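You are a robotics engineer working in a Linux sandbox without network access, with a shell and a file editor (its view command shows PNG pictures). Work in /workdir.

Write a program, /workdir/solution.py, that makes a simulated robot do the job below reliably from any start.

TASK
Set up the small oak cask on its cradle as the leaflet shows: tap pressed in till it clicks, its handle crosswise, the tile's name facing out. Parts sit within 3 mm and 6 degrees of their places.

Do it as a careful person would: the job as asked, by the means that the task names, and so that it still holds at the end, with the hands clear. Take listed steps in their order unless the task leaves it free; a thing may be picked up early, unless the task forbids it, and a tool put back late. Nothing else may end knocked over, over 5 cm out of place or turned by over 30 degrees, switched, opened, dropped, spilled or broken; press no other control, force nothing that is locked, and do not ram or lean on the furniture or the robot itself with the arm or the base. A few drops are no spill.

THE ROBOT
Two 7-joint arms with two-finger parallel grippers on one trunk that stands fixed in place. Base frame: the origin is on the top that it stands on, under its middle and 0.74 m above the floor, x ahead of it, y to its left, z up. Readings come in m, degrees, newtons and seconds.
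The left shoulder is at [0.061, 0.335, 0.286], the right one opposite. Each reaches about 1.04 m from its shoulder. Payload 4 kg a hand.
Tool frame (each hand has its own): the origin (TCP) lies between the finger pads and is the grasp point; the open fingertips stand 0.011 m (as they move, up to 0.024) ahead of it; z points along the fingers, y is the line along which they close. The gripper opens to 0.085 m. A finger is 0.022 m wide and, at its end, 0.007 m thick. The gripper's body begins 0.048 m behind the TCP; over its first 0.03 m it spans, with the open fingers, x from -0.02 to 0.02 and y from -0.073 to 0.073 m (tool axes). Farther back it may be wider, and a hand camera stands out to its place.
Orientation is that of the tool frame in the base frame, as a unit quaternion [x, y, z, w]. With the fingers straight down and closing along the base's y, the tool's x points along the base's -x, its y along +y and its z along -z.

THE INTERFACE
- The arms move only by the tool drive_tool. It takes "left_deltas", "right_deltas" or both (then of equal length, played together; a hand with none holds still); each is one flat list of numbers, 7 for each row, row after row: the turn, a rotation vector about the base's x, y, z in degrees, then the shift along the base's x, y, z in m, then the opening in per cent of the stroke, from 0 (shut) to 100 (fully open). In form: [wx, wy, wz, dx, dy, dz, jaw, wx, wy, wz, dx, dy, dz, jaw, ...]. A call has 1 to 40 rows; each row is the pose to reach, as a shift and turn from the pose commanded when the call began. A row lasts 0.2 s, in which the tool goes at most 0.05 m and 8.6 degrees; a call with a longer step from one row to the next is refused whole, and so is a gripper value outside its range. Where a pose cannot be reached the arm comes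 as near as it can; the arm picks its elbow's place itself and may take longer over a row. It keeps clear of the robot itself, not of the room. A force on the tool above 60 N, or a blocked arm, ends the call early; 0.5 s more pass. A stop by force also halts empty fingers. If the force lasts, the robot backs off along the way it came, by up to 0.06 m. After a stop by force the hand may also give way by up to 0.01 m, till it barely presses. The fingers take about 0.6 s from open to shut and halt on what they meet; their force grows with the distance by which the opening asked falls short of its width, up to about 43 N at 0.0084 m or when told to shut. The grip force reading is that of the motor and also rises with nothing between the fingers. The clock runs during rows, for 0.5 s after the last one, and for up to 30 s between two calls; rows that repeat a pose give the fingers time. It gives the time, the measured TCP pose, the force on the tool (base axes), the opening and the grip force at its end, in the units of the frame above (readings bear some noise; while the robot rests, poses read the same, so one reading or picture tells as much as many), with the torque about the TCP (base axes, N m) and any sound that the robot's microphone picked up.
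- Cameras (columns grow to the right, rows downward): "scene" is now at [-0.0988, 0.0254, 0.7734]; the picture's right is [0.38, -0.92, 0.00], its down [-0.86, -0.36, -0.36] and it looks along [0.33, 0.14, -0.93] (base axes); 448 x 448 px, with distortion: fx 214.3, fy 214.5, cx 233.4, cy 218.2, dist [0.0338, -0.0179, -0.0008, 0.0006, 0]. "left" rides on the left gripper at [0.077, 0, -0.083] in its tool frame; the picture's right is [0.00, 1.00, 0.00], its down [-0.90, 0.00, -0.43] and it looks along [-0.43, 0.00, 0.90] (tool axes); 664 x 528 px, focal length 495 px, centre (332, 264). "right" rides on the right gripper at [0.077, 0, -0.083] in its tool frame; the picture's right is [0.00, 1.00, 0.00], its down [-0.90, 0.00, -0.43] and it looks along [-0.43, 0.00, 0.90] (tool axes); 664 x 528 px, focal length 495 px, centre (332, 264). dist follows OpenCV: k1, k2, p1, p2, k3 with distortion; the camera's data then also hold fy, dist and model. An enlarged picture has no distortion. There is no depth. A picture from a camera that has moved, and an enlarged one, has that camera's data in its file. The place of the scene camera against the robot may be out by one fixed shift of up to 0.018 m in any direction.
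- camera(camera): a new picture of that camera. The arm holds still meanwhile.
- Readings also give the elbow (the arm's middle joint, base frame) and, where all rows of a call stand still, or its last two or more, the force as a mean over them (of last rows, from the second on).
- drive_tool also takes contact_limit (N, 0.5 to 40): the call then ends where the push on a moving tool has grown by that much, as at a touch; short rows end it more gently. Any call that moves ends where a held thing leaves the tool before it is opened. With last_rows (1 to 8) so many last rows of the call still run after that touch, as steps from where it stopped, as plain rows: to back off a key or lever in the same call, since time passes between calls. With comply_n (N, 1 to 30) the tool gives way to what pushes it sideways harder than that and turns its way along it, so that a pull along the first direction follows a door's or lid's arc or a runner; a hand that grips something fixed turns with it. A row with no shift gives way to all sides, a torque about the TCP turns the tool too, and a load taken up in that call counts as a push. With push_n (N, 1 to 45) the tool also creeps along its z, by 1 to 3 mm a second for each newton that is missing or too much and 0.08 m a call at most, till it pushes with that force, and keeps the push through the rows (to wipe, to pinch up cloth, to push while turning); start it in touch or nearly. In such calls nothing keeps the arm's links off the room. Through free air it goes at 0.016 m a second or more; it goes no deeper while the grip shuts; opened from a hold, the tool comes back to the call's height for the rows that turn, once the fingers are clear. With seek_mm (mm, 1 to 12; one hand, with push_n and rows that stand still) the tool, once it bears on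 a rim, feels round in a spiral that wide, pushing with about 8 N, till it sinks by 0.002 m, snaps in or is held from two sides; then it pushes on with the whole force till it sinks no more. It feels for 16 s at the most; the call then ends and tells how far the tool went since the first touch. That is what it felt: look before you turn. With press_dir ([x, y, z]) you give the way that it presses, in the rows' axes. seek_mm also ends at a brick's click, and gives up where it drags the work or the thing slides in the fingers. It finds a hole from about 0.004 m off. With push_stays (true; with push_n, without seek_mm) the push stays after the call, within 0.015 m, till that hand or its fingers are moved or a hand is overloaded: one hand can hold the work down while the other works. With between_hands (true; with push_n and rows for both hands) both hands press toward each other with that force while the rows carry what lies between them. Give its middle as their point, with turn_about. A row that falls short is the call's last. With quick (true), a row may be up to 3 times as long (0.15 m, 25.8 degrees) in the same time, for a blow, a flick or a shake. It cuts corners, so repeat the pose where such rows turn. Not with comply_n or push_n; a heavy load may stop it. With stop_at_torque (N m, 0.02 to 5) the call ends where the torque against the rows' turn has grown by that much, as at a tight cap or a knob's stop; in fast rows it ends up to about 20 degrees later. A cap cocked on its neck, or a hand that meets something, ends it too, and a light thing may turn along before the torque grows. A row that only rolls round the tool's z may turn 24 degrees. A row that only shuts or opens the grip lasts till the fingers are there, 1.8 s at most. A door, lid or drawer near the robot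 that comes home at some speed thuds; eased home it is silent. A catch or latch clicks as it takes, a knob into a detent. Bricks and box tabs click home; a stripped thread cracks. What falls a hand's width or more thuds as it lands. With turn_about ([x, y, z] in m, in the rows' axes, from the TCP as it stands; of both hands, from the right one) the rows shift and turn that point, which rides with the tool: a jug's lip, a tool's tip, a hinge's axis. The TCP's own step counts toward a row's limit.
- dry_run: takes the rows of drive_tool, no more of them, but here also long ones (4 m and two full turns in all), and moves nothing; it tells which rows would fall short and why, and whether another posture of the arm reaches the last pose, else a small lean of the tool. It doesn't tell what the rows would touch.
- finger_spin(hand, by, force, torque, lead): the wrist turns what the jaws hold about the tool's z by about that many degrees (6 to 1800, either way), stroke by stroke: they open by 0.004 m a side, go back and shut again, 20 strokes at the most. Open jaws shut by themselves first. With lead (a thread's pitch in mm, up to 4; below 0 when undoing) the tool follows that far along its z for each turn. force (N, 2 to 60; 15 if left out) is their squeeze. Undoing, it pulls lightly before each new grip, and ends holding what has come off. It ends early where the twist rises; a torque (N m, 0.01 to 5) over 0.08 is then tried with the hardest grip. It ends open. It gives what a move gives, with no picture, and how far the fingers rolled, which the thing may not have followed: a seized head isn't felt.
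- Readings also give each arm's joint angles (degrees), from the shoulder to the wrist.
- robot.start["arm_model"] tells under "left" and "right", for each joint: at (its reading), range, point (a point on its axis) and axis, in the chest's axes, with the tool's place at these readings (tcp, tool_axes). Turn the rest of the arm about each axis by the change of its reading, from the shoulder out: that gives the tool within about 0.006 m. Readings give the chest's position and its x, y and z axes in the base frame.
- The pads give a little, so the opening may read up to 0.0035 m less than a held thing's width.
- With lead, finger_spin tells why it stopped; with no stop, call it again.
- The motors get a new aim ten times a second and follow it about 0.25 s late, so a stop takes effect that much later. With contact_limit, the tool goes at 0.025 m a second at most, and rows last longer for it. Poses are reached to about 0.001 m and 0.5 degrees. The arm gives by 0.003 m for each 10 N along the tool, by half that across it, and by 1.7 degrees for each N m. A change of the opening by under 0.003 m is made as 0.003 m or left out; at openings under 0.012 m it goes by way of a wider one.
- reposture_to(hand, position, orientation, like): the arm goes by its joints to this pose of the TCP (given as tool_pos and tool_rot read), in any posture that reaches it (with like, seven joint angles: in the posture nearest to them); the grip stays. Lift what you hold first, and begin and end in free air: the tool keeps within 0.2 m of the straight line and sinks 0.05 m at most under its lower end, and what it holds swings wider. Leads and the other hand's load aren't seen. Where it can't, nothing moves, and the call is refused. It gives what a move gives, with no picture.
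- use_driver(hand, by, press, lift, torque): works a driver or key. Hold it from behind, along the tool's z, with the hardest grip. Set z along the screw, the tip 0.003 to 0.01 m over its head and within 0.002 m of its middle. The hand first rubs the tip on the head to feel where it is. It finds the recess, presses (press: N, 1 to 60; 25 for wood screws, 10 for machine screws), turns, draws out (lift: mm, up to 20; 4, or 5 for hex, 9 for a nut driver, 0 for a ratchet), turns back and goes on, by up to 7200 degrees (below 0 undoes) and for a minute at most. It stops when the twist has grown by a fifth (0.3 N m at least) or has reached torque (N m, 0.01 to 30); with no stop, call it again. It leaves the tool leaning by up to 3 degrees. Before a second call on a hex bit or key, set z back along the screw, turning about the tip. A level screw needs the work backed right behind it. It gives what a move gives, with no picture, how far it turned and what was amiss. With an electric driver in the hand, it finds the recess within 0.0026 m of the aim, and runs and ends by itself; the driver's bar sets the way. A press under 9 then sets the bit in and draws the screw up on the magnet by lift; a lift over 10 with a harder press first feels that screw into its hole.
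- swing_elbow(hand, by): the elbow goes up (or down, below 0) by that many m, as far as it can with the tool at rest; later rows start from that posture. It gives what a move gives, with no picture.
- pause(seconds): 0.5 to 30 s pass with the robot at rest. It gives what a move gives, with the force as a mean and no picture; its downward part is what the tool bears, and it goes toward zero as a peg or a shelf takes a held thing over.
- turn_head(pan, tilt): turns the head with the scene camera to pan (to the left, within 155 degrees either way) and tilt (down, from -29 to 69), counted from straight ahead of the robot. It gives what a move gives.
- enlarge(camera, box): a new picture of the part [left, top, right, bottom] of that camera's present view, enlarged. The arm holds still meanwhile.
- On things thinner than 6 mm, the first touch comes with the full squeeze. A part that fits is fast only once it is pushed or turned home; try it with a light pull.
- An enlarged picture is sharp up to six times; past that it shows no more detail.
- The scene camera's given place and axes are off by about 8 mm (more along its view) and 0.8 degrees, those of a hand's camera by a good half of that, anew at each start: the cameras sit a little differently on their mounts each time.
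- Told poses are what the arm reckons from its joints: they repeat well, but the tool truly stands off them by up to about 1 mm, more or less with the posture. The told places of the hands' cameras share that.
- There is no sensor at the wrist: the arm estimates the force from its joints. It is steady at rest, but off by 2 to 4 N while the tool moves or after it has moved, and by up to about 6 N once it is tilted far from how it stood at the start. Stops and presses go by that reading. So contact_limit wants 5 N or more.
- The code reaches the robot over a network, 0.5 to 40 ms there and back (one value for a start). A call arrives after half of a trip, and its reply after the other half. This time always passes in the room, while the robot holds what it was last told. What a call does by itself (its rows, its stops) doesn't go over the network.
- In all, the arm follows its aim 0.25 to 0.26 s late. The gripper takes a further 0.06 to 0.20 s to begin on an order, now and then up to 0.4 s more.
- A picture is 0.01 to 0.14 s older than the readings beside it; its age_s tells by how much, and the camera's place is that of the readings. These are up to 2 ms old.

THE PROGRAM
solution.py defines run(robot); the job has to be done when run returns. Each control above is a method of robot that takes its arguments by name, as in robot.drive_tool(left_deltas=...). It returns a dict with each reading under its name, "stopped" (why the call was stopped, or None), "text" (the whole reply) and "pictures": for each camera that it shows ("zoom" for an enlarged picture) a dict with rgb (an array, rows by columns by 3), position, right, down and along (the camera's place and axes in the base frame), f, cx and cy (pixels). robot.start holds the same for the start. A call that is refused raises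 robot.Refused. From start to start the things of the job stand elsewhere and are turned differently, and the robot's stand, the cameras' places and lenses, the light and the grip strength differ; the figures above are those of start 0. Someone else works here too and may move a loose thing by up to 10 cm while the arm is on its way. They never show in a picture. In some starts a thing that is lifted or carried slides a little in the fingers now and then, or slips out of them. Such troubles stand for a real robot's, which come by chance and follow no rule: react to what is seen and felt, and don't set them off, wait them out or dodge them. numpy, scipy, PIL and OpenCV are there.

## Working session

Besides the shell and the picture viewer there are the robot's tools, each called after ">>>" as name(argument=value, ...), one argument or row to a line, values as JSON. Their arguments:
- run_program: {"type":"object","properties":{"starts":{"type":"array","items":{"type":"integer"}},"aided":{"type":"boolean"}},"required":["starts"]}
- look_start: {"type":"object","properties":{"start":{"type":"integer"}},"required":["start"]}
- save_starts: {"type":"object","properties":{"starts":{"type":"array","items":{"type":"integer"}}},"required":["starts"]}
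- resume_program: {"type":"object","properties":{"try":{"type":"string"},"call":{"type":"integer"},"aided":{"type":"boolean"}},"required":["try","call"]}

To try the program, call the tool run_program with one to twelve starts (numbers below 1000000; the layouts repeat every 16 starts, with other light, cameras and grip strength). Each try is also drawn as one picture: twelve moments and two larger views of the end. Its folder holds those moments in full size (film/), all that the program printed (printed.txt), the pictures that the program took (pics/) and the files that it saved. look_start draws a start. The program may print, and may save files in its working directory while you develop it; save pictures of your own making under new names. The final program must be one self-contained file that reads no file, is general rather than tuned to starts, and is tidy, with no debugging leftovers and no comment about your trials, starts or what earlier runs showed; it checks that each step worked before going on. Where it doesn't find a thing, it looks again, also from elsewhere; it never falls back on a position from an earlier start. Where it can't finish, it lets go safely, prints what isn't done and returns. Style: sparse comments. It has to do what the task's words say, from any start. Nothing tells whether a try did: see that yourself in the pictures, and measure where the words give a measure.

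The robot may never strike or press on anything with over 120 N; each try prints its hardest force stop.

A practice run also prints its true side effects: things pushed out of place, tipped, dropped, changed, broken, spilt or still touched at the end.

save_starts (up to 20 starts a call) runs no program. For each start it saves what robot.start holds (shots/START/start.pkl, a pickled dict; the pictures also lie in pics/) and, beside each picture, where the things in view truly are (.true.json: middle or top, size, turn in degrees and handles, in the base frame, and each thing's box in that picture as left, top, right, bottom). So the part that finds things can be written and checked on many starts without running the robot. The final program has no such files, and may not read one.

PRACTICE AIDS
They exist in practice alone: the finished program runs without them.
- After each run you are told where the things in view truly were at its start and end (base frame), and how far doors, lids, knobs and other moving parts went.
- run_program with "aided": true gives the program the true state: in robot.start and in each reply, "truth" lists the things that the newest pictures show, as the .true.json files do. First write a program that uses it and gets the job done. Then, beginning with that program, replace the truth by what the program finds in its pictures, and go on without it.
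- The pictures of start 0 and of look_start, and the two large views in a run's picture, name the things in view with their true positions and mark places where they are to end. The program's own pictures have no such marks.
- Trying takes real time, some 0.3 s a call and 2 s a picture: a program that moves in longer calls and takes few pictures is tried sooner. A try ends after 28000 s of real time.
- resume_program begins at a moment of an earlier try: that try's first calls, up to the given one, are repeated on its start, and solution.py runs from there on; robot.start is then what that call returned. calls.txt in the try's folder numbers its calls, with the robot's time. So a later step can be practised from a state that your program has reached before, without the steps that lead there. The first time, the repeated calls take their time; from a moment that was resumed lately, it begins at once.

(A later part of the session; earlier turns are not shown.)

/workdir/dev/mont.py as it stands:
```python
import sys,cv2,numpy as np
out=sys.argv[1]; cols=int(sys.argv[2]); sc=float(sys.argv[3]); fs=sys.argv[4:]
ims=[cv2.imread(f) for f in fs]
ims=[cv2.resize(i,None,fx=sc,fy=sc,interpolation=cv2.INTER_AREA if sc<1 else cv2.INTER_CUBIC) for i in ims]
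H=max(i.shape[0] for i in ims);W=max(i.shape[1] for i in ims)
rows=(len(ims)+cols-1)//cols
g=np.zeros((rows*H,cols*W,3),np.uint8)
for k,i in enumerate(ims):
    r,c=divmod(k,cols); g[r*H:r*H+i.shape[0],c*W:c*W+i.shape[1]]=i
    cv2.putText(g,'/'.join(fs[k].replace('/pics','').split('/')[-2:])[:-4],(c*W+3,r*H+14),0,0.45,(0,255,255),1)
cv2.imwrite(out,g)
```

```bash
cd /workdir && cat src/40_arm.py src/45_hand.py
```

```text
# ---------------------------------------------------------------- arms

def hover(side, lean=0.0, at=(0, 0, 0)):
    """A downward tool pose with the camera toward azimuth side; lean tips the wrist toward the camera's side."""
    return shift(at) @ turn(EZ, side) @ turn(EY, lean) @ turn(EX, 180)


def gaze(target, distance, side, slant=0.0):
    """The tool pose whose camera looks at target from azimuth side, slant degrees off the vertical."""
    T = hover(side, slant - 25.5)
    camera = T @ CAMERA
    return shift(target - distance * camera[:3, 2] - camera[:3, 3]) @ T


def back(T, distance):
    return T @ shift(0, 0, -distance)


def above(T, height):
    return shift(0, 0, height) @ T


def euler(order, angles):
    return Rotation.from_euler(order, angles).as_matrix()


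class Arm:
    """An arm's joint angles in closed form, good to a few degrees."""
    SWIVELS = np.radians(np.arange(-90, 91, 10))

    def __init__(self, start, name):
        model = start['arm_model'][name]
        points = np.array(model['point']) @ start['chest axes'] + start['chest position']
        self.shoulder = np.r_[points[0, :2], points[1, 2]]
        self.upper, self.fore = np.linalg.norm(points[[3, 5]] - points[[1, 3]], axis=1)
        self.reach = np.linalg.norm(np.subtract(model['tcp'], model['point'][5]))
        self.low, self.high = np.array(model['range']).T
        up = np.sign(model['axis'][0][2])
        self.signs = np.array([up, 1, -up, 1, -up, 1, -up])

    def postures(self, T):
        """Joint angles for each swivel of the elbow and either wrist flip, and the degrees left to the nearest limit."""
        wrist = back(T, self.reach)[:3, 3] - self.shoulder
        span = np.clip(np.linalg.norm(wrist), 0.12, self.upper + self.fore - 1e-4)
        line = unit(wrist)
        along = (span ** 2 + self.upper ** 2 - self.fore ** 2) / (2 * span)
        up = unit(EZ - line * line[2])
        round_ = np.outer(np.cos(self.SWIVELS), up) + np.outer(np.sin(self.SWIVELS), np.cross(line, up))
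        elbow = along * line + np.sqrt(self.upper ** 2 - along ** 2) * round_
        q = np.zeros((len(elbow), 7))
        q[:, 0], q[:, 1] = np.arctan2(elbow[:, 1], elbow[:, 0]), np.arccos(elbow[:, 2] / self.upper)
        behind = elbow[:, :2] @ wrist[:2] < 0
        q[behind, 0] += np.pi
        q[behind, 1] *= -1
        fore = np.einsum('nji,nj->ni', euler('ZY', q[:, :2]), unit(span * line - elbow))
        q[:, 2], q[:, 3] = np.arctan2(fore[:, 1], fore[:, 0]), np.arccos(fore[:, 2])
        rest = (euler('ZY', q[:, :2]) @ euler('ZY', q[:, 2:4])).transpose(0, 2, 1) @ T[:3, :3] @ np.diag([-1, -1, 1])
        q[:, 4], q[:, 5] = np.arctan2(rest[:, 1, 2], rest[:, 0, 2]), np.arccos(np.clip(rest[:, 2, 2], -1, 1))
        q[:, 6] = np.arctan2(rest[:, 2, 1], -rest[:, 2, 0])
        flipped = q * [1, 1, 1, 1, 1, -1, 1] + np.pi * np.array([0, 0, 0, 0, 1, 0, 1])
        q = (np.degrees(np.vstack([q, flipped])) * self.signs + 180) % 360 - 180
        margin = np.minimum(q - self.low, self.high - q)
        margin[:, 3] = np.minimum(2 * margin[:, 3], q[:, 3] - 15)
        return q, margin.min(1)

    def follow(self, path):
        """The best posture to begin a chain of poses with, and its worth: below -50 where it cannot be followed."""
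        q, margin = map(np.array, zip(*(self.postures(T) for T in path)))
        torn = (np.abs(np.diff(q, axis=0)) > 170).any((0, 2))
        least = margin.min(0) - 3
        worth = np.minimum(least, 15) - 100 * (torn | (least < 0))
        worth -= np.tile(np.abs(np.degrees(self.SWIVELS)), 2) / 4 + 0.02 * np.abs(q[0, :, 4])
        return q[0, worth.argmax()], worth.max()


def hull(width):
    """Points on a gripper's outside (tool frame), and how much nearer than the rest each may come to a thing."""
    def block(x, y, z):
        axes = [np.linspace(a, b, int(abs(b - a) / 11) + 2) for a, b in (x, y, z)]
        P = grid(*axes)
        return P[sum(np.isin(P[:, i], axes[i][[0, -1]]) for i in range(3)) > 0]

    def barrel(radius, z):
        a, h = grid(np.arange(24) * np.pi / 12, np.arange(*z, 15)).T
        return np.c_[radius * np.cos(a), radius * np.sin(a), h]

    half, tip = width / MM / 2, fingertip(width) / MM
    pads = np.vstack([block((-9, 9), (s * half, s * (half + 6.6)), (tip - 37, tip - 1.5)) for s in (1, -1)])
    body = np.vstack([*(block((-9, 9), (s * (half + 3), s * (half + 17)), (tip - 60, tip - 25)) for s in (1, -1)),
                      block((-20, 20), (-45 - 0.66 * half, 45 + 0.66 * half), (-78, -46)),
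                      block((-60, -30), (-20, 20), (-110, -70)), block((55, 95), (-22, 22), (-102, -60)),
                      block((30, 76), (-45, 45), (-170, -130)), barrel(40, (-150, -70)), barrel(48, (-370, -150))])
    return np.vstack([pads, body]) * MM, np.r_[np.full(len(pads), 0.008), np.zeros(len(body))]


class Hand:
    """One arm with its gripper and camera."""
    CRUISE = 0.29

    def __init__(self, robot, name, readings):
        self.robot, self.name, self.readings = robot, name, readings
        self.arm = Arm(robot.start, name)
        self.mount = Body(None, np.eye(4), (4, 4, 4, 0.5, 0.5, 0.5))
        self.bias = np.eye(4)
        self.lag = np.zeros(3)
        self.jaw = 100

    def call(self, control, **arguments):
        reply = getattr(self.robot, control)(**arguments)
        self.readings.update(reply)
        return reply

    def read(self, key):
        return np.array(self.readings[f'{self.name}_{key}'], float)

    @property
    def told(self):
        return pose(Rotation.from_quat(self.read('tool_rot')).as_matrix(), self.read('tool_pos'))

    @property
    def tool(self):
        """The told pose, corrected by the last picture."""
        return self.told @ self.bias

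    @property
    def width(self):
        return float(self.read('grip_width'))

    def deltas(self, rows, begin):
        turns = [Rotation.from_matrix(T[:3, :3] @ begin[:3, :3].T).as_rotvec(degrees=True) for T in rows]
        return [float(v) for w, T in zip(turns, rows) for v in (*w, *(T[:3, 3] - begin[:3, 3]), self.jaw)]

    def drive(self, rows, begin, **how):
        return self.call('drive_tool', **{f'{self.name}_deltas': self.deltas(rows, begin)}, **how)

    def move(self, *way, step=0.035, swing=7.0, opening=None, **how):
        """Drives the tool straight from pose to pose; tells whether it got there."""
        if opening is not None:
            self.jaw = float(np.clip(opening / 0.085 * 100, 0, 100))
        begin = shift(self.lag) @ self.tool
        rows = interpolate([begin, *way], step, swing)
        rows.append(rows[-1])
        self.lag = np.zeros(3)
        for i in range(0, len(rows), 40):
            if self.drive(rows[i:i + 40], begin, **how)['stopped']:
                return False
            begin = rows[i:i + 40][-1]
        distance, degrees = apart(self.tool, begin)
        if distance < 0.002:
            self.lag = (begin - self.tool)[:3, 3] / 2
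        return distance < 0.004 and degrees < 3

    def nudge(self, offset, step=0.002, **how):
        """Shifts the commanded pose, whatever the tool bears against."""
        self.lag = np.zeros(3)
        return self.drive(interpolate([np.eye(4), shift(offset)], step, 1) + [shift(offset)] * 2, np.eye(4), **how)

    def open(self, opening):
        self.jaw = float(np.clip(opening / 0.085 * 100, 0, 100))
        self.drive([np.eye(4)] * 3, np.eye(4))

    def rise(self):
        """Goes up to cruising height, drawing in where the arm is stretched."""
        top = above(self.tool, self.CRUISE - self.tool[2, 3])
        wrist = back(top, self.arm.reach)[:3, 3] - self.arm.shoulder
        excess = max(0, np.linalg.norm(wrist) - 0.66)
        self.move(between(self.tool, top, 0.3), shift(-1.2 * excess * unit(wrist * [1, 1, 0])) @ top)

    def travel(self, path):
        """Goes over everything to the first pose of path, in a posture that can follow the rest."""
        over = above(path[0], max(0, self.CRUISE - path[0][2, 3]))
        posture, _ = self.arm.follow([over, *path])
        if self.tool[2, 3] < self.CRUISE - 0.02:
            self.rise()
        self.bias, self.lag = np.eye(4), np.zeros(3)
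        try:
            self.call('reposture_to', hand=self.name, position=over[:3, 3].tolist(), like=posture.tolist(),
                      orientation=Rotation.from_matrix(over[:3, :3]).as_quat().tolist())
        except self.robot.Refused as why:
            print('refused', why)
            self.move(over)
        return apart(self.tool, path[0])[0] < 0.003 or self.move(path[0])

    def look(self):
        return View(self.call('camera', camera=self.name)['pictures'][self.name], self)
```

```bash
cd /workdir && cat src/50_bench.py src/60_job.py
```

```text
# ---------------------------------------------------------------- what is on the bench

STANDING = (3, 3, 0.05, 0.05, 0.05, 2)
SEATED = (0.7, 0.7, 0.4, 1.5, 1.5, 1.5)
BLUE, BROWN, PALE = (-2, -0.35), (0.12, 1.2), (-0.7, 0.6)
UPRIGHT = np.eye(4)


class Part(Body):
    """A thing of the job; it stands on the bench in one of its rest poses, or sits in a seat of its support."""

    def __init__(self, name, shape, warmth, rests=(UPRIGHT,), support=None, seat=None):
        super().__init__(shape, shift(0, 0, -1))
        self.name, self.warmth, self.rests = name, warmth, rests
        self.sit(support, seat, SEATED if support else STANDING)

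    def sit(self, support, seat, play, now=None):
        self.hand, self.support, self.seat, self.play = None, support, seat, play
        self.relative = seat if now is None else now

    def chain(self):
        return [*self.support.chain(), self] if self.support else [self]

    def predict(self):
        if self.support:
            self.expect(self.support.place @ self.seat, self.play)
            self.T = self.support.place @ self.relative
        else:
            self.expect(self.T, self.play)

    def stand(self, T):
        """Takes T, put square on the bench, as its pose."""
        rest = min(self.rests, key=lambda rest: apart(pose(rest[:3, :3]), pose(T[:3, :3]))[1])
        self.sit(None, None, STANDING)
        self.T = flat(T[0, 3], T[1, 3], yaw_of(T @ inv(rest))) @ rest


def fixtures(start):
    """The camera pole's foot and the arms' columns."""
    s = Shape(20)
    s.lathe([(47, 0), (47, 30), (38, 31), (38, 80)])
    s.box((-100, 75), (-30, 30), (78, 96), at=turn(EZ, start.get('head pan, tilt', [0])[0]))
    s.lathe([(30, 96), (22, 400)], at=shift(-0.02, 0, 0))
    for y in (0.33, -0.33):
        s.lathe([(48, 0), (48, 200), (62, 230), (62, 340)], at=shift(0.06, y, 0))
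    return Body(s.finish(), np.eye(4))


class Bench:
    """The hands, the parts, and what the cameras have shown of them."""

    def __init__(self, robot):
        readings = dict(robot.start)
        self.left, self.right = Hand(robot, 'left', readings), Hand(robot, 'right', readings)
        self.fixtures = fixtures(robot.start)
        self.cradle = Part('cradle', cradle_shape(), BROWN, turned(UPRIGHT, 5, 90))
        self.cask = Part('cask', cask_shape(), BROWN, turned(shift(0, 0, 0.074), 8, 176))
        self.cup = Part('cup', cup_shape(), (0.55, 2))
        self.tile_holder = Part('tile holder', holder_shape(150), BLUE, turned(UPRIGHT, 6, 180, 90))
        self.tap_holder = Part('tap holder', holder_shape(210), BLUE, turned(UPRIGHT, 5, 180, 90))
        self.tile = Part('tile', tile_shape(), PALE, support=self.tile_holder, seat=shift(-0.03, 0, 0.014))
        self.peg = Part('vent peg', peg_shape(), BROWN, support=self.tile_holder, seat=shift(0.045, 0, 0.013))
        self.tap = Part('tap', tap_shape(), PALE, support=self.tap_holder,
                        seat=flat(-0.0345, 0, 180, 0.0365) @ turn(EY, 2))
        self.handle = Part('handle', handle_shape(), BROWN, support=self.tap_holder, seat=shift(0.02, 0, 0.01))
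        self.bung = Part('bung', bung_shape(), PALE, support=self.tap_holder, seat=shift(0.075, 0, 0.014))
        self.parts = [self.cradle, self.cask, self.cup, self.tile_holder, self.tap_holder,
                      self.tile, self.tap, self.handle, self.bung, self.peg]

    def follow_supports(self):
        for part in self.parts:
            if part.support:
                part.predict()

    def clearance(self, points, allowance=0.0, without=()):
        """The least distance of these points from the bench and what is on it, up to 0.03 m."""
        room = np.minimum(points[:, 2], 0.03)
        for body in (self.fixtures, *self.parts):
            local = carry(inv(body.place), points)
            near = ((local > body.shape.low - 0.03) & (local < body.shape.high + 0.03)).all(1)
            if body not in without and near.any():
                room[near] = np.minimum(room[near], -body.shape.depth(local[near]) * MM)
        return (room + allowance).min()

    def room_for(self, tool, width, without=()):
        points, allowance = hull(width)
        return self.clearance(carry(tool, points), allowance, without)

    def in_sight(self, tool, point, without=()):
        eye = (tool @ CAMERA)[:3, 3]
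        return not any(part.shape.hides(*carry(inv(part.place), [eye]), carry(inv(part.place), [point]))[0]
                       for part in self.parts if part not in without)

    def see(self, hand, *wanted, view=None):
        """Fits these parts and their supports to a new picture; gives each one's agreement with it."""
        view = view or hand.look()
        parts = list(dict.fromkeys(link for part in wanted for link in part.chain()))
        before = {part: part.T for part in parts}
        for part in parts:
            part.predict()
            fit([(view, part)], [part, view.slack], self.parts, (10, 6, 4) if part is parts[0] else (7, 4))
        good = [part for part in parts if agreement(view, part, self.parts) > 0.3]
        fit([(view, part) for part in good], [*good, view.slack], self.parts, (3, 2, 2))
        scores = {part: agreement(view, part, self.parts) for part in parts}
        for part in parts:
            if part not in good:
                part.T = part.support.place @ part.relative if part.support else before[part]
            elif part.support:
                part.relative = inv(part.support.place) @ part.T
        hand.bias = inv(hand.told) @ view.tool
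        self.follow_supports()
        self.view = view
        return scores

    def discover(self, view, part, centre, radius):
        score, T = search(view, part, part.rests, centre, radius)
        if score < 0.68:
            return False
        part.stand(T)
        self.follow_supports()
        return True

    def survey(self, hand, wanted, viewpoints):
        """Finds each wanted part about the middle of its area, and with the same pictures the camera's mount."""
        views, missing = [], dict(wanted)
        for viewpoint in viewpoints:
            hand.travel([gaze(*viewpoint)])
            views.append(hand.look())
            if len(views) == 1:
                seat_camera(views[0])
            missing = {part: area for part, area in missing.items() if not self.discover(views[-1], part, *area)}
            if not missing and len(views) > 2:
                break
        else:
            raise Trouble(f'found no {" or ".join(part.name for part in missing)}')
        pairs = [(view, part) for view in views for part in wanted]
        for part in wanted:
            part.predict()
        fit(pairs, [*wanted, *(view.slack for view in views)], self.parts, (8, 5))
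        pairs = [pair for pair in pairs if agreement(*pair, self.parts) > 0.5] + [(view, view.fingers) for view in views]
        fit(pairs, [hand.mount, *wanted, *(view.slack for view in views)], self.parts, (4, 3, 2, 2))
        self.follow_supports()


# ---------------------------------------------------------------- the job

def grip(side, lean, tip, width):
    """The tool's pose on a part, from where its fingertips are (mm)."""
    return back(hover(side, lean, np.array(tip) * MM), fingertip(width * MM))


class Fitting:
    """How a part is held and where it goes: into seat on its support, from depth (m) above it."""

    def __init__(self, part, hand, width, grips, support, seat, depth, turns=(0,), force=0.0, play=SEATED):
        self.part, self.hand, self.width, self.grips = part, hand, width * MM, grips
        self.support, self.seat, self.depth, self.turns, self.force, self.play = support, seat, depth, turns, force, play
        self.opening = min(self.width + 0.022, 0.085)


ROUND = range(0, 360, 30)
SADDLE = shift(0, 0, 0.1185)
SAG = shift(0, -0.074, 0.049) @ turn(EX, -12) @ shift(0, 0.074, -0.049)


class Job(Bench):
    def __init__(self, robot):
        super().__init__(robot)
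        self.home = {self.left: hover(30, 0, (0.36, 0.64, 0.3)), self.right: hover(30, 0, (0.4, -0.25, 0.3))}

    def fittings(self):
        def grips(sides, leans, tip, width):
            return [(grip(side, lean, tip, width), abs(lean - leans[0]) / 4) for side in sides for lean in leans]

        some = (0, -15, 15, -30, 30)
        on_tap = grips((180,), (20, 15, 25, 10, 30), (0, 0, -7), 24) + grips((0,), (-30, -35, -40, -45), (3, 0, -6), 24)
        on_tap += [(turn(EX, roll) @ grip(180, lean, (26 + 0.3 * lean, 0, abs(roll) / 3 - 9), 19), 10 + abs(roll) / 2)
                   for roll in (-15, -11, -7, 7, 11, 15) for lean in (10, 15, 20)]
        return {
            self.tile: Fitting(self.tile, self.right, 8.2, grips((0, 180), some, (0, 0, 21), 8),
                               self.cradle, flat(0.088, 0, 90, 0.014), 0.01),
            self.cup: Fitting(self.cup, self.right, 55.5, grips(ROUND, some[:3], (0, 0, 12), 55),
                              self.cradle, shift(0, 0.1163, 0.012), 0.004, ROUND),
            self.tap: Fitting(self.tap, self.left, 23.6, on_tap,
                              self.cask, flat(0, 0.1165, -90, -0.0265), 0.018),
            self.handle: Fitting(self.handle, self.left, 10, grips((90, 270), some, (0, 0, 28), 10),
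                                 self.tap, shift(0, 0, -0.004), 0.0154, (0, 180), 12),
            self.bung: Fitting(self.bung, self.left, 27.2, grips(ROUND, some, (0, 0, 22), 27),
                               self.cask, shift(0, 0, 0.046), 0.016, ROUND, 12),
            self.peg: Fitting(self.peg, self.right, 12.7, grips(ROUND, some, (0, 0, 24), 13),
                              self.bung, shift(0, 0, 0.018), 0.016, ROUND, 10)}

    def park(self, hand):
        if apart(hand.tool, self.home[hand])[0] > 0.02:
            hand.travel([self.home[hand]])

    def look_round(self):
        def over(x, y):
            return np.array([x, y, 0])

        self.survey(self.left, {self.tap_holder: (over(0.28, 0.52), 0.26)},
                    [(over(0.27, 0.49), 0.52, 0), (over(0.27, 0.47), 0.44, -70, 15), (over(0.27, 0.47), 0.36, 70, 20),
                     (over(0.33, 0.68), 0.5, 40), (over(0.35, 0.33), 0.5, -40)])
        self.park(self.left)
        self.survey(self.right, {self.cradle: (over(0.3, 0.17), 0.2), self.cask: (over(0.11, 0.16), 0.16),
                                 self.cup: (over(0.3, -0.08), 0.25), self.tile_holder: (over(0.16, -0.1), 0.22)},
                    [(over(0.24, 0.17), 0.52, 90), (over(0.25, -0.03), 0.54, 30), (over(0.25, 0.12), 0.42, -10, 20),
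                     (over(0.25, -0.15), 0.5, 90), (over(0.36, 0.05), 0.55, 0)])

    # ------------------------------------------------------------ small parts

    def plan(self, job):
        """The grip and the seat that leave the most room for gripper, camera and arm."""
        part, rooms, plans = job.part, {}, []

        def room(tool, point):
            key = np.round(tool, 4).tobytes()
            if key not in rooms:
                rooms[key] = min(self.room_for(tool, job.opening, (part,)) / MM, 14)
                rooms[key] -= 10 * (not self.in_sight(back(tool, 0.03), point, (part,)))
            return rooms[key]

        for hold, cost in job.grips:
            for yaw in job.turns:
                seat = job.seat @ turn(EZ, yaw)
                start, end = part.T @ hold, job.support.place @ seat @ hold
                path = [back(start, 0.05), start, above(start, 0.1), above(between(start, end, 0.5), 0.08), above(end, 0.05), end]
                least = min(room(start, carry(start, 0.01 * EZ)), room(end, carry(end, 0.01 * EZ)))
                if least > 0:
                    worth = job.hand.arm.follow(path)[1]
                    score = least + worth - cost - apart(start, end)[1] / 30
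                    plans.append((score, hold, seat, path))
        if not plans or max(plan[0] for plan in plans) < -50:
            raise Trouble(f'no room to take the {part.name}')
        best = max(plans, key=lambda plan: plan[0])
        print('plan', part.name, round(best[0], 1), 'side', yaw_of(best[3][1]).round(), yaw_of(best[3][-1]).round(), 'lean', angle(best[1][:3, 2], -EZ).round(), 'roll', np.degrees(np.arcsin(best[1][2,1])).round())
        return best[1:]

    def take(self, job):
        """Picks the part up; gives the seat that suits the grip, or None where it has to be tried again."""
        part, hand = job.part, job.hand
        hold, seat, path = self.plan(job)
        hand.travel(path)
        if self.see(hand, part)[part] < 0.45:
            return None
        hand.move(back(part.T @ hold, 0.035), opening=job.opening)
        if not hand.move(part.T @ hold, step=0.005, contact_limit=10):
            hand.move(back(hand.tool, 0.04))
            return None
        self.see(hand, part)
        hand.open(0)
        if abs(hand.width - job.width + 0.001) > 0.003:
            hand.open(job.opening)
            hand.move(back(hand.tool, 0.04))
            return None
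        self.hold(hand, part)
        hand.move(above(hand.tool, 0.025), step=0.006)
        return seat

    def hold(self, hand, part):
        T = inv(hand.tool) @ part.T
        T[1, 3] = 0
        part.sit(None, None, (0.5, 0.5, 0.5, 1, 1, 1))
        part.hand, part.T = hand, T

    def carry_to(self, hand, part, goal):
        """Carries the held part to goal over the lowest way that is clear."""
        end = goal @ inv(part.T)
        load = carry(part.T, part.shape.edges(EX + EY + EZ)[0])
        for height in np.arange(max(hand.tool[2, 3], end[2, 3]) + 0.01, 0.34, 0.02):
            way = [above(T, height - T[2, 3]) for T in (hand.tool, end)]
            if all(min(self.room_for(T, hand.width, (part,)), self.clearance(carry(T, load), 0, (part,))) > 0.018
                   for T in interpolate(way, 0.025, 10)):
                break
        hand.move(*way, end, step=0.025, swing=5)

    def set_in(self, job, seat):
        part, hand = job.part, job.hand

        def tool_at(height):
            return job.support.place @ seat @ shift(0, 0, height) @ inv(part.T)

        self.carry_to(hand, part, job.support.place @ seat @ shift(0, 0, job.depth + 0.025))
        self.see(hand, job.support, part)
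        hand.move(tool_at(job.depth + 0.006), step=0.008)
        self.see(hand, job.support, part)
        hand.move(tool_at(job.depth + 0.002), step=0.003)
        hand.move(tool_at(-0.006), step=0.002, contact_limit=10)
        print('left', vec(inv(job.support.place @ seat) @ part.place))
        self.see(hand, job.support, part)
        self.release(job, seat)

    def release(self, job, seat):
        part, hand = job.part, job.hand
        now = inv(job.support.place) @ part.place
        hand.open(job.width + 0.014)
        part.sit(job.support, seat, (1, 1, 3, 2, 2, 3), now)
        part.predict()
        hand.move(back(hand.tool, 0.045), step=0.012)
        self.see(hand, part)

    def fit_part(self, part):
        job = self.fittings()[part]
        for _ in range(3):
            seat = self.take(job)
            if seat is not None:
                return self.set_in(job, seat)
        raise Trouble(f'could not take the {part.name}')
```

```bash
cd /workdir && cat src/65_cask.py dev/hook.py dev/e8.py dev/lib.py dev/build.py dev/t15.py
```

```text
    # ------------------------------------------------------------ the cask

    def chime_grip(self, slew):
        """The tool's pose pinching the top of the rim at the cask's blind end, slewed to the front."""
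        a = np.radians(slew)
        tip = np.array([-slew ** 2 / 270, -71.9 - 6.3 * np.sin(a) + 4.7 * np.cos(a), 49.3]) * MM
        ahead = np.array([-np.sin(a), np.cos(a), 0])
        return back(frame(ahead, np.cross(ahead, EZ), tip), fingertip(0.01))

    def plan_cask(self):
        plans = []
        for slew in range(10, 56, 5):
            hold = self.chime_grip(slew)
            start, end = self.cask.T @ hold, self.cradle.T @ SADDLE @ inv(SAG) @ hold
            near = back(start, 0.025)
            via = pose((turn(EZ, 20) @ near)[:3, :3], near[:3, 3] + [0.03, 0, 0.075])
            path = [above(self.cradle.T @ SADDLE @ hold, 0.125), via, near, start,
                    above(start, 0.03), above(self.cask.T @ inv(SAG) @ hold, 0.1), above(end, 0.05), end]
            room = min(self.room_for(T, 0.024, (self.cask,)) for T in (near, start, end)) / MM
            worth = self.right.arm.follow(path)[1]
            print('   slew', slew, round(room, 1), round(worth, 1))
            plans.append((2 * min(room, 8) - 100 * (room < 0) + min(worth, 5) - slew / 3, hold, path))
        score, hold, path = max(plans, key=lambda plan: plan[0])
        if score < -60:
            raise Trouble('no room to take the cask')
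        return hold, path

    def watch_cask(self):
        self.left.travel([gaze(carry(self.cradle.T, (0, 0.04, 0.11)), 0.34, 65, 45)])

    def seat_cask(self):
        hand, cask = self.right, self.cask
        self.watch_cask()
        self.see(self.left, self.cradle, cask)
        hold, path = self.plan_cask()
        hand.travel(path)
        hand.move(*path[1:3], opening=0.024)
        self.see(hand, cask)
        hand.move(cask.T @ hold, step=0.004)
        self.see(hand, cask)
        hand.open(0)
        cask.sit(None, None, (2, 2, 3, 2, 3, 2))
        cask.hand, cask.T = hand, inv(hand.tool) @ cask.T @ SAG
        hand.move(above(hand.tool, 0.03), step=0.005)
        self.see(hand, cask)

        def tool_at(height):
            return above(self.cradle.T @ SADDLE, height) @ inv(cask.T)

        level = flat(*cask.place[:2, 3], yaw_of(cask.place), 0.175) @ inv(cask.T)
        hand.move(level, tool_at(0.056), tool_at(0.035), step=0.015, swing=3)
        self.see(hand, cask)
        self.see(self.left, self.cradle, cask)
        hand.move(tool_at(0.008), step=0.006, swing=2)
        self.see(self.left, self.cradle, cask)
        hand.move(tool_at(0.003), step=0.003)
        hand.move(tool_at(-0.002), step=0.002)
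        self.see(self.left, self.cradle, cask)
        now = inv(self.cradle.T) @ cask.place
        hand.open(0.024)
        cask.sit(self.cradle, SADDLE, (0.5, 4, 1, 0.5, 5, 0.5), now)
        cask.predict()
        hand.move(shift(-0.03 * cask.T[:3, 1]) @ hand.tool, step=0.006)
        self.see(self.left, cask)


import pickle
np.set_printoptions(precision=2,suppress=True,linewidth=200)
TRUTH={}; VERBOSE=True
_call=Hand.call
_n=[0]
def vec(T):
    v=untwist(T); return np.r_[v[:3]*1e3,np.degrees(v[3:])]
_log=open('log.txt','w')
_print=print
def print(*a,**k):
    _print(*a,file=_log,flush=True)
def _logged(self,control,**a):
    r=_call(self,control,**a)
    for t in r.get('truth') or []: TRUTH[t['name']]=t
    _n[0]+=1
    if control in('camera','enlarge'):
        p=dict(next(iter(r['pictures'].values()))); p.update(hand=self.name,width=self.width,told=self.told,truth=dict(TRUTH),joints=self.read('joint angles'))
        p['rgb']=cv2.imencode('.png',p['rgb'])[1]
        pickle.dump(p,open(f'p{_n[0]:03d}.pkl','wb'))
    elif VERBOSE:
        extra=[l for l in r['text'].split('\n') if not l.startswith(('time','left_','right_','chest','head pan','left joints','right joints','stopped'))]
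        print(f'  {_n[0]}',control[:5],self.name[0],np.round(self.told[:3,3]*1e3,1),'F',r[self.name+'_ft_force'],'w',round(self.width*1e3,1),'J',np.round(self.read('joint angles')).astype(int),(r['stopped'] or '')[:75],' | '.join(extra)[:300])
    return r
Hand.call=_logged
_see=Bench.see
def _seen(self,hand,*w,**k):
    old={p:p.place for p in self.parts}
    s=_see(self,hand,*w,**k)
    v=self.view
    print(f'{_n[0]} see',hand.name[0],'slack',vec(v.slack.T))
    for p,a in s.items():
        print(f'      {p.name} {a:.2f} moved',vec(inv(old[p])@p.place),('inhand '+str(vec(p.T)[:3])) if p.hand else ('seat '+str(vec(inv(p.seat)@p.relative))) if p.support else '')
    im=v.rgb[...,::-1].copy()
    for b in [*s,v.fingers]:
        P,uv,n=v.outline(b,self.parts)
        if len(uv)==0: continue
        off,cl=v.edges_near(uv,n,3)
        for q,o,c in zip(uv,off,cl):
            cv2.circle(im,tuple(np.round(q*16).astype(int)),14,(0,255,0) if abs(o)<0.7 and c>0.1 else (0,255,255) if abs(o)<1.3 and c>.1 else (0,0,255),-1,cv2.LINE_AA,4)
    cv2.putText(im,str(_n[0]),(4,20),0,0.7,(255,255,0),2)
    cv2.imwrite(f'v{_n[0]:03d}.jpg',im)
    pickle.dump(dict(mount=hand.mount.T,slack=v.slack.T,parts={p.name:(p.T,p.hand and p.hand.name,p.place) for p in self.parts},seen=[p.name for p in s]),open(f's{_n[0]:03d}.pkl','wb'))
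    return s
Bench.see=_seen

def run(robot):
    j=Job(robot); j.look_round()
    print(vec(j.left.mount.T),vec(j.right.mount.T))
    j.fit_part(j.tile); j.fit_part(j.cup); print('CASK'); j.seat_cask()
import pickle,glob,json,os,sys,time
exec(''.join(open(f).read() for f in sorted(glob.glob('src/*.py'))))
np.set_printoptions(precision=2,suppress=True,linewidth=200)
NAMES=dict(cradle='cask cradle',cask='small oak cask',tap='wooden tap',handle='tap handle',bung='cask bung',peg='vent peg',tile='name tile',cup='drip cup',tap_holder='tap holder',tile_holder='tile holder')
def truthpose(name,t):
    x,y,z=t['centre']; yaw=t['yaw']
    if name=='cradle': return flat(x,y,yaw-90)@shift(-0.0203,-0.0325,0)
    if name=='cask': return flat(x,y,yaw-180,z)
    if name=='tap': return flat(x,y,yaw+90,0.0365)@shift(-0.0285,0,0)
    if name.endswith('holder'): return flat(x,y,yaw)
    return flat(x,y,yaw,t['foot_top_z'][0])
SH=dict(cradle=cradle_shape(),cask=cask_shape(),tap=tap_shape(),handle=handle_shape(),bung=bung_shape(),peg=peg_shape(),tile=tile_shape(),cup=cup_shape(),tap_holder=holder_shape(210),tile_holder=holder_shape(150))
def load(run):
    out=[]
    for f in sorted(glob.glob(f'runs/{run}/p[0-9]*.pkl')):
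        p=pickle.load(open(f,'rb'))
        if p['rgb'].ndim<3: p['rgb']=cv2.imdecode(p['rgb'],cv2.IMREAD_UNCHANGED)
        out.append(p)
    return out
def draw(view,bodies,sc=1):
    im=cv2.resize(view.rgb,None,fx=sc,fy=sc,interpolation=cv2.INTER_CUBIC)[...,::-1].copy()
    for b in bodies:
        P,uv,n=view.outline(b,[o for o in bodies])
        if len(uv)==0: continue
        off,cl=view.edges_near(uv,n,3)
        for q,o,c in zip(uv,off,cl):
            col=(0,255,0) if abs(o)<0.7 and c>0.1 else (0,255,255) if abs(o)<1.3 and c>.1 else (0,0,255)
            cv2.circle(im,tuple(np.round(((q+0.5)*sc-0.5)*16).astype(int)),16,col,-1,cv2.LINE_AA,4)
    return im
def sheet(ims,cols,out='dev/m.png'):
    H=max(i.shape[0] for i in ims);W=max(i.shape[1] for i in ims); rows=(len(ims)+cols-1)//cols
    g=np.zeros((rows*H,cols*W,3),np.uint8)
    for k,i in enumerate(ims):
        r,c=divmod(k,cols); g[r*H:r*H+i.shape[0],c*W:c*W+i.shape[1]]=i
    cv2.imwrite(out,g)
def vec(T):
    v=untwist(T); return np.r_[v[:3]*1e3,np.degrees(v[3:])]
import sys,glob
parts=sorted(glob.glob('src/*.py'))+sys.argv[1:]
open('solution.py','w').write(''.join(open(f).read() for f in parts))
exec(open('dev/lib.py').read())
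def mkjob(i):
    class R: pass
    r=R(); r.start=pickle.load(open(f'shots/{i}/start.pkl','rb')); T={}
    for f in glob.glob(f'shots/{i}/pics/*.true.json'):
        for t in json.load(open(f))['things']: T[t['name']]=t
    if i==11: T['tile holder']=dict(centre=[.133,-.044,0],yaw=96)
    j=Job(r)
    for n in ('cradle','cask','cup','tile_holder','tap_holder'): getattr(j,n).T=truthpose(n,T[NAMES[n]])
    j.follow_supports(); return j
def put(j,p):
    f=j.fittings()[p]; p.sit(f.support,f.seat,SEATED); j.follow_supports()
if __name__=='__main__':
  P=print
  for i in range(16):
    j=mkjob(i); out=[]
    print=lambda *a: out.append(' '.join(map(str,a)).strip().replace('slew ','').replace('plan ','').replace('.0 ',' '))
    for p in (j.tile,j.cup,j.cask,j.tap,j.handle,j.bung,j.peg):
        try:
            if p is j.cask:
                k=len(out); h,_=j.plan_cask(); s=round(angle(h[:3,2],EY)); out[k:]=['cask '+o for o in out[k:] if o.startswith(str(s))]
            else: j.plan(j.fittings()[p])
        except Trouble as e: out.append('!!'+str(e))
        if p is j.cask: p.sit(j.cradle,SADDLE,SEATED); j.follow_supports()
        else: put(j,p)
    P(i,' | '.join(out).replace('side ','').replace('lean ','L').replace(' roll 0.0','').replace(' roll -0.0',''))
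```

```bash
cd /workdir && ls; ls runs; ls runs/012_start0 | head -80; cat runs/012_start0/log.txt | sed -n '/CASK/,$p' | cut -c1-220
```

```text
dev
pics
runs
shots
solution.py
src
start0
002_start1
003_start0
003_start11
004_start1
005_start7
006_start1
007_start1
008_start1
008_start3
009_start1
010_start16
010_start18
010_start23
010_start24
010_start27
010_start31
011_start1
012_start0
012_start15
calls.txt
film
film.png
log.txt
p002.pkl
p004.pkl
p007.pkl
p011.pkl
p013.pkl
p015.pkl
p018.pkl
p021.pkl
p025.pkl
p027.pkl
p030.pkl
p033.pkl
p037.pkl
p040.pkl
p044.pkl
p046.pkl
p049.pkl
p052.pkl
p055.pkl
p059.pkl
p061.pkl
p064.pkl
p066.pkl
p067.pkl
p069.pkl
p072.pkl
p075.pkl
pics
printed.txt
s018.pkl
s021.pkl
s025.pkl
s027.pkl
s030.pkl
s033.pkl
s037.pkl
s040.pkl
s044.pkl
s046.pkl
s049.pkl
s052.pkl
s055.pkl
s059.pkl
s061.pkl
s064.pkl
s066.pkl
s067.pkl
s069.pkl
s072.pkl
s075.pkl
solution.py
v018.jpg
v021.jpg
v025.jpg
v027.jpg
v030.jpg
v033.jpg
v037.jpg
v040.jpg
v044.jpg
v046.jpg
v049.jpg
v052.jpg
v055.jpg
v059.jpg
v061.jpg
v064.jpg
v066.jpg
v067.jpg
v069.jpg
v072.jpg
v075.jpg
CASK
refused it found no way there; nothing moved
  53 drive l [313.9 383.7 298.9] F [0.3, 0.9, 0.3] w 85.3 J [-28   3  -5 107  -8  82 -31]  left hand out of reach, approached as far as the arm can: row 10 (row 10: the arm would meet the other arm; short by 0.025 m and 
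  54 drive l [314.1 384.2 298.8] F [0.2, 0.9, 0.3] w 85.3 J [-28   3  -5 107  -8  82 -31]  left hand out of reach, approached as far as the arm can: row 1 (row 1: the arm would meet the other arm; short by 0.012 m and 1.
55 see l slack [ 0.08  0.36 -0.5  -0.16  0.06  0.02]
      cradle 0.61 moved [-1.01 -0.22 -0.    0.01  0.    0.06] 
      cask 0.59 moved [-1.09  0.18 -0.   -0.    0.    0.  ] 
   slew 10 -45.8 -136.9
   slew 15 -10.2 -130.0
   slew 20 0.5 -123.8
   slew 25 5.5 -116.9
   slew 30 10.3 -109.3
   slew 35 12.4 -1.3
   slew 40 15.7 7.1
   slew 45 16.9 11.2
   slew 50 18.4 11.3
   slew 55 18.3 11.1
  56 drive r [207.9 147.5 289. ] F [1.3, 0.1, -0.1] w 70.0 J [ 75  39  10  56  -8 101  -8]  
  57 repos r [244.8  28.9 292.4] F [-2.6, 0.9, 0.9] w 70.0 J [ 18  44   1 116 -69  98  71]  
  58 drive r [ 99.7  48.9 123.4] F [-0.8, 3.3, 1.5] w 23.9 J [ 24  76  -6 135 -85  81 120]  
59 see r slack [ 0.23 -0.05  0.04  0.01  0.03  0.02]
      cask 0.82 moved [ 0.33 -1.56  0.    0.    0.    0.01] 
  60 drive r [ 86.   67.4 123.3] F [-0.9, -0.7, 1.8] w 23.9 J [ 28  76  -8 136 -91  81 121]  
61 see r slack [-0.13 -0.   -0.05  0.   -0.02 -0.02]
      cask 0.64 moved [-1.18  0.5  -0.   -0.    0.    0.11] 
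  62 drive r [ 85.8  68.2 123.1] F [-0.7, -0.1, 1.2] w 9.9 J [ 28  76  -8 136 -91  81 122]  
  63 drive r [ 86.1  67.2 153.3] F [-0.4, 1.6, -5.0] w 9.9 J [ 28  70  -9 139 -91  81 119]  
64 see r slack [0. 0. 0. 0. 0. 0.]
      cask 0.10 moved [-0.04  0.17  0.27  0.07  0.02 -0.01] inhand [42.53 63.87 66.92]
  65 drive r [245.2  28.5 198.4] F [-1.7, 1.6, -2.9] w 9.2 J [ 14  66  -5 111 -66  96  92]  
66 see r slack [0. 0. 0. 0. 0. 0.]
      cask 0.43 moved [-6.18  1.88  1.59  0.26 -0.37 -0.43] inhand [39.31 62.44 72.46]
67 see l slack [ 0.04  0.28 -0.07 -0.11  0.03  0.03]
      cradle 0.76 moved [-0.21  0.55 -0.    0.01  0.    0.16] 
      cask 0.30 moved [ 0.79  1.54  1.06 -0.05  0.35  0.33] inhand [41.02 61.71 73.27]
  68 drive r [250.2  26.2 169.8] F [-1.3, 1.7, -1.2] w 9.2 J [ 15  69  -4 108 -66  97  93]  
69 see l slack [-0.06  0.22 -0.06 -0.1  -0.01  0.03]
      cradle 0.77 moved [-0.23  0.21 -0.    0.   -0.   -0.03] 
      cask 0.37 moved [ 1.56  0.73 -0.22  0.42 -5.74  1.22] inhand [42.65 62.08 72.79]
  70 drive r [251.   25.5 165.1] F [-2.3, 1.3, 0.2] w 9.2 J [ 14  73  -4 108 -67  98  92]  
  71 drive r [249.8  26.2 161.8] F [-4.0, 0.1, 4.0] w 9.2 J [ 14  73  -4 108 -67  98  92]  
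72 see l slack [-0.09  0.3  -0.07 -0.12 -0.01  0.04]
      cradle 0.79 moved [-0.25 -0.18 -0.    0.01 -0.   -0.02] 
      cask 0.94 moved [ 2.18  1.17 -0.37 -1.43  3.95  0.7 ] inhand [45.06 62.47 72.28]
  73 drive r [249.7  26.4 161.7] F [-1.1, 1.8, 1.6] w 24.4 J [ 14  73  -5 108 -67  98  92]  
  74 drive r [252.4  -4.  159.4] F [-0.7, 2.8, 0.7] w 24.4 J [ 11  73  -3 109 -63  99  94]  
75 see l slack [-0.01  0.25 -0.2  -0.12  0.04  0.02]
      cradle 0.80 moved [ 0.42 -0.15 -0.    0.01 -0.   -0.04] 
      cask 0.94 moved [-0.21  0.11 -1.45  1.07 -1.93 -1.31] seat [-0.05  2.51 -0.3   0.1   2.11 -0.32]
```

View /workdir/start0/pics/000_scene.png

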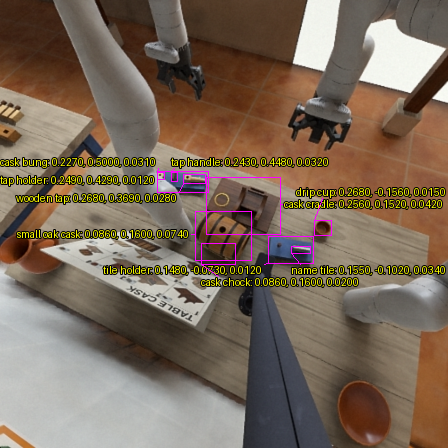

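```bash
cd /workdir && python3 dev/mont.py dev/m.png 3 0.8 runs/012_start0/v059.jpg runs/012_start0/v061.jpg runs/012_start0/v064.jpg runs/012_start0/v067.jpg runs/012_start0/v069.jpg runs/012_start0/v075.jpg; cat runs/012_start15/log.txt | sed -n '/CASK/,$p' | cut -c1-200; cat runs/012_start0/calls.txt | sed -n '48,60p' | cut -c1-150
```

```text
CASK
  53 repos l [343.6 385.  298.3] F [-1.3, 0.4, -1.5] w 85.1 J [-27   9  -2 102 -12  84 -38]  
54 see l slack [ 0.04  0.23 -0.15 -0.06 -0.   -0.01]
      cradle 0.75 moved [-0.35  1.63 -0.   -0.   -0.   -0.16] 
      cask 0.22 moved [0. 0. 0. 0. 0. 0.] 
   slew 10 -26.2 -141.4
   slew 15 -30.6 -140.0
   slew 20 -30.4 -143.5
   slew 25 -33.4 -136.5
   slew 30 -12.5 -129.1
   slew 35 -1.0 -123.8
   slew 40 4.4 -117.3
   slew 45 7.3 -110.0
   slew 50 7.3 -102.1
   slew 55 7.3 3.8
  55 drive r [243.6 212.8 289.8] F [0.1, -0.4, -0.7] w 69.7 J [70 38 -2 56  1 86 18]  
  56 repos r [292.3 132.4 292.8] F [0.8, 0.5, -0.2] w 69.7 J [ 22  57 -14  81 -64  98  46]  
  57 drive r [ 96.9  63.8 123.2] F [0.7, 1.1, 0.4] w 24.1 J [ 14  80 -22 135 -88  64 120]  
58 see r slack [ 0.18  0.02 -0.01 -0.    0.02  0.01]
      cask 0.83 moved [-0.25  0.61  0.    0.    0.   -0.5 ] 
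  59 drive r [ 82.4  86.1 123. ] F [1.0, 0.3, -0.8] w 24.1 J [ 18  81 -24 135 -94  64 123]  
60 see r slack [ 0.19  0.   -0.02  0.    0.01 -0.05]
      cask 0.80 moved [-0.58  0.19  0.   -0.01  0.    0.12] 
  61 drive r [ 83.1  87.  123.1] F [1.4, 1.3, -0.8] w 10.4 J [ 17  81 -24 135 -95  64 124]  
  62 drive r [ 82.6  86.3 152.9] F [0.6, -0.3, -5.9] w 10.1 J [ 17  76 -26 138 -96  64 121]  
63 see r slack [0. 0. 0. 0. 0. 0.]
      cask 0.06 moved [-0.01  0.11  0.37 -0.06 -0.04 -0.04] inhand [56.75 64.18 49.91]
  64 drive r [291.6 133.1 198.4] F [1.4, 0.9, -5.7] w 10.1 J [ 17  74 -25  78 -57  93  63]  
65 see r slack [0. 0. 0. 0. 0. 0.]
      cask 0.08 moved [-0.44  0.1   0.23 -0.03  0.06  0.02] inhand [56.75 64.18 49.91]
66 see l slack [ 0.13  0.33 -0.04 -0.06  0.01 -0.02]
      cradle 0.92 moved [-0.17 -0.14 -0.   -0.01 -0.   -0.01] 
      cask 0.93 moved [-0.28  2.73  2.09  0.43 -0.43 -0.07] inhand [59.14 62.73 51.93]
  67 drive r [292.5 130.8 170.2] F [1.2, -0.2, -5.7] w 10.1 J [ 18  77 -24  75 -55  94  63]  
68 see l slack [ 0.04  0.25 -0.21 -0.06 -0.01 -0.02]
      cradle 0.92 moved [-0.17  0.06 -0.   -0.   -0.   -0.01] 
      cask 0.95 moved [-0.18  0.41  0.06 -0.02  0.13 -0.05] inhand [59.38 62.76 52.32]
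  69 drive r [293.2 130.8 166.3] F [1.6, -0.4, -5.3] w 10.1 J [ 18  78 -24  75 -55  93  64]  
  70 drive r [292.1 130.1 161.2] F [1.7, -0.7, -4.1] w 10.1 J [ 18  78 -24  75 -55  93  64]  
71 see l slack [-0.01  0.25 -0.27 -0.07 -0.02 -0.01]
      cradle 0.93 moved [-0.06 -0.29 -0.   -0.   -0.   -0.  ] 
      cask 0.96 moved [ 0.07 -0.1  -0.01 -0.05 -0.08 -0.04] inhand [59.34 62.74 52.21]
  72 drive r [292.2 129.7 161.4] F [1.9, -2.6, -0.3] w 24.4 J [ 18  78 -24  75 -55  93  64]  
  73 drive r [291.9 100.5 161.5] F [1.7, -0.3, -0.7] w 24.4 J [ 15  77 -23  78 -53  94  66]  
74 see l slack [ 0.04  0.36 -0.31 -0.08 -0.01 -0.03]
      cradle 0.90 moved [-0.06  0.47 -0.   -0.01 -0.01 -0.02] 
      cask 0.95 moved [ 0.    1.51  0.35 -0.02  0.72 -0.02] seat [-0.2   0.84 -0.76  0.2   0.45  0.01]
48 107.6 s drive_tool
49 107.6 s camera
50 109.2 s drive_tool
51 111.2 s drive_tool
52 111.2 s camera
53 114.0 s drive_tool
54 114.7 s drive_tool
55 114.7 s camera
56 118.3 s drive_tool
57 123.0 s reposture_to
58 125.7 s drive_tool
59 125.7 s camera
60 128.3 s drive_tool
```

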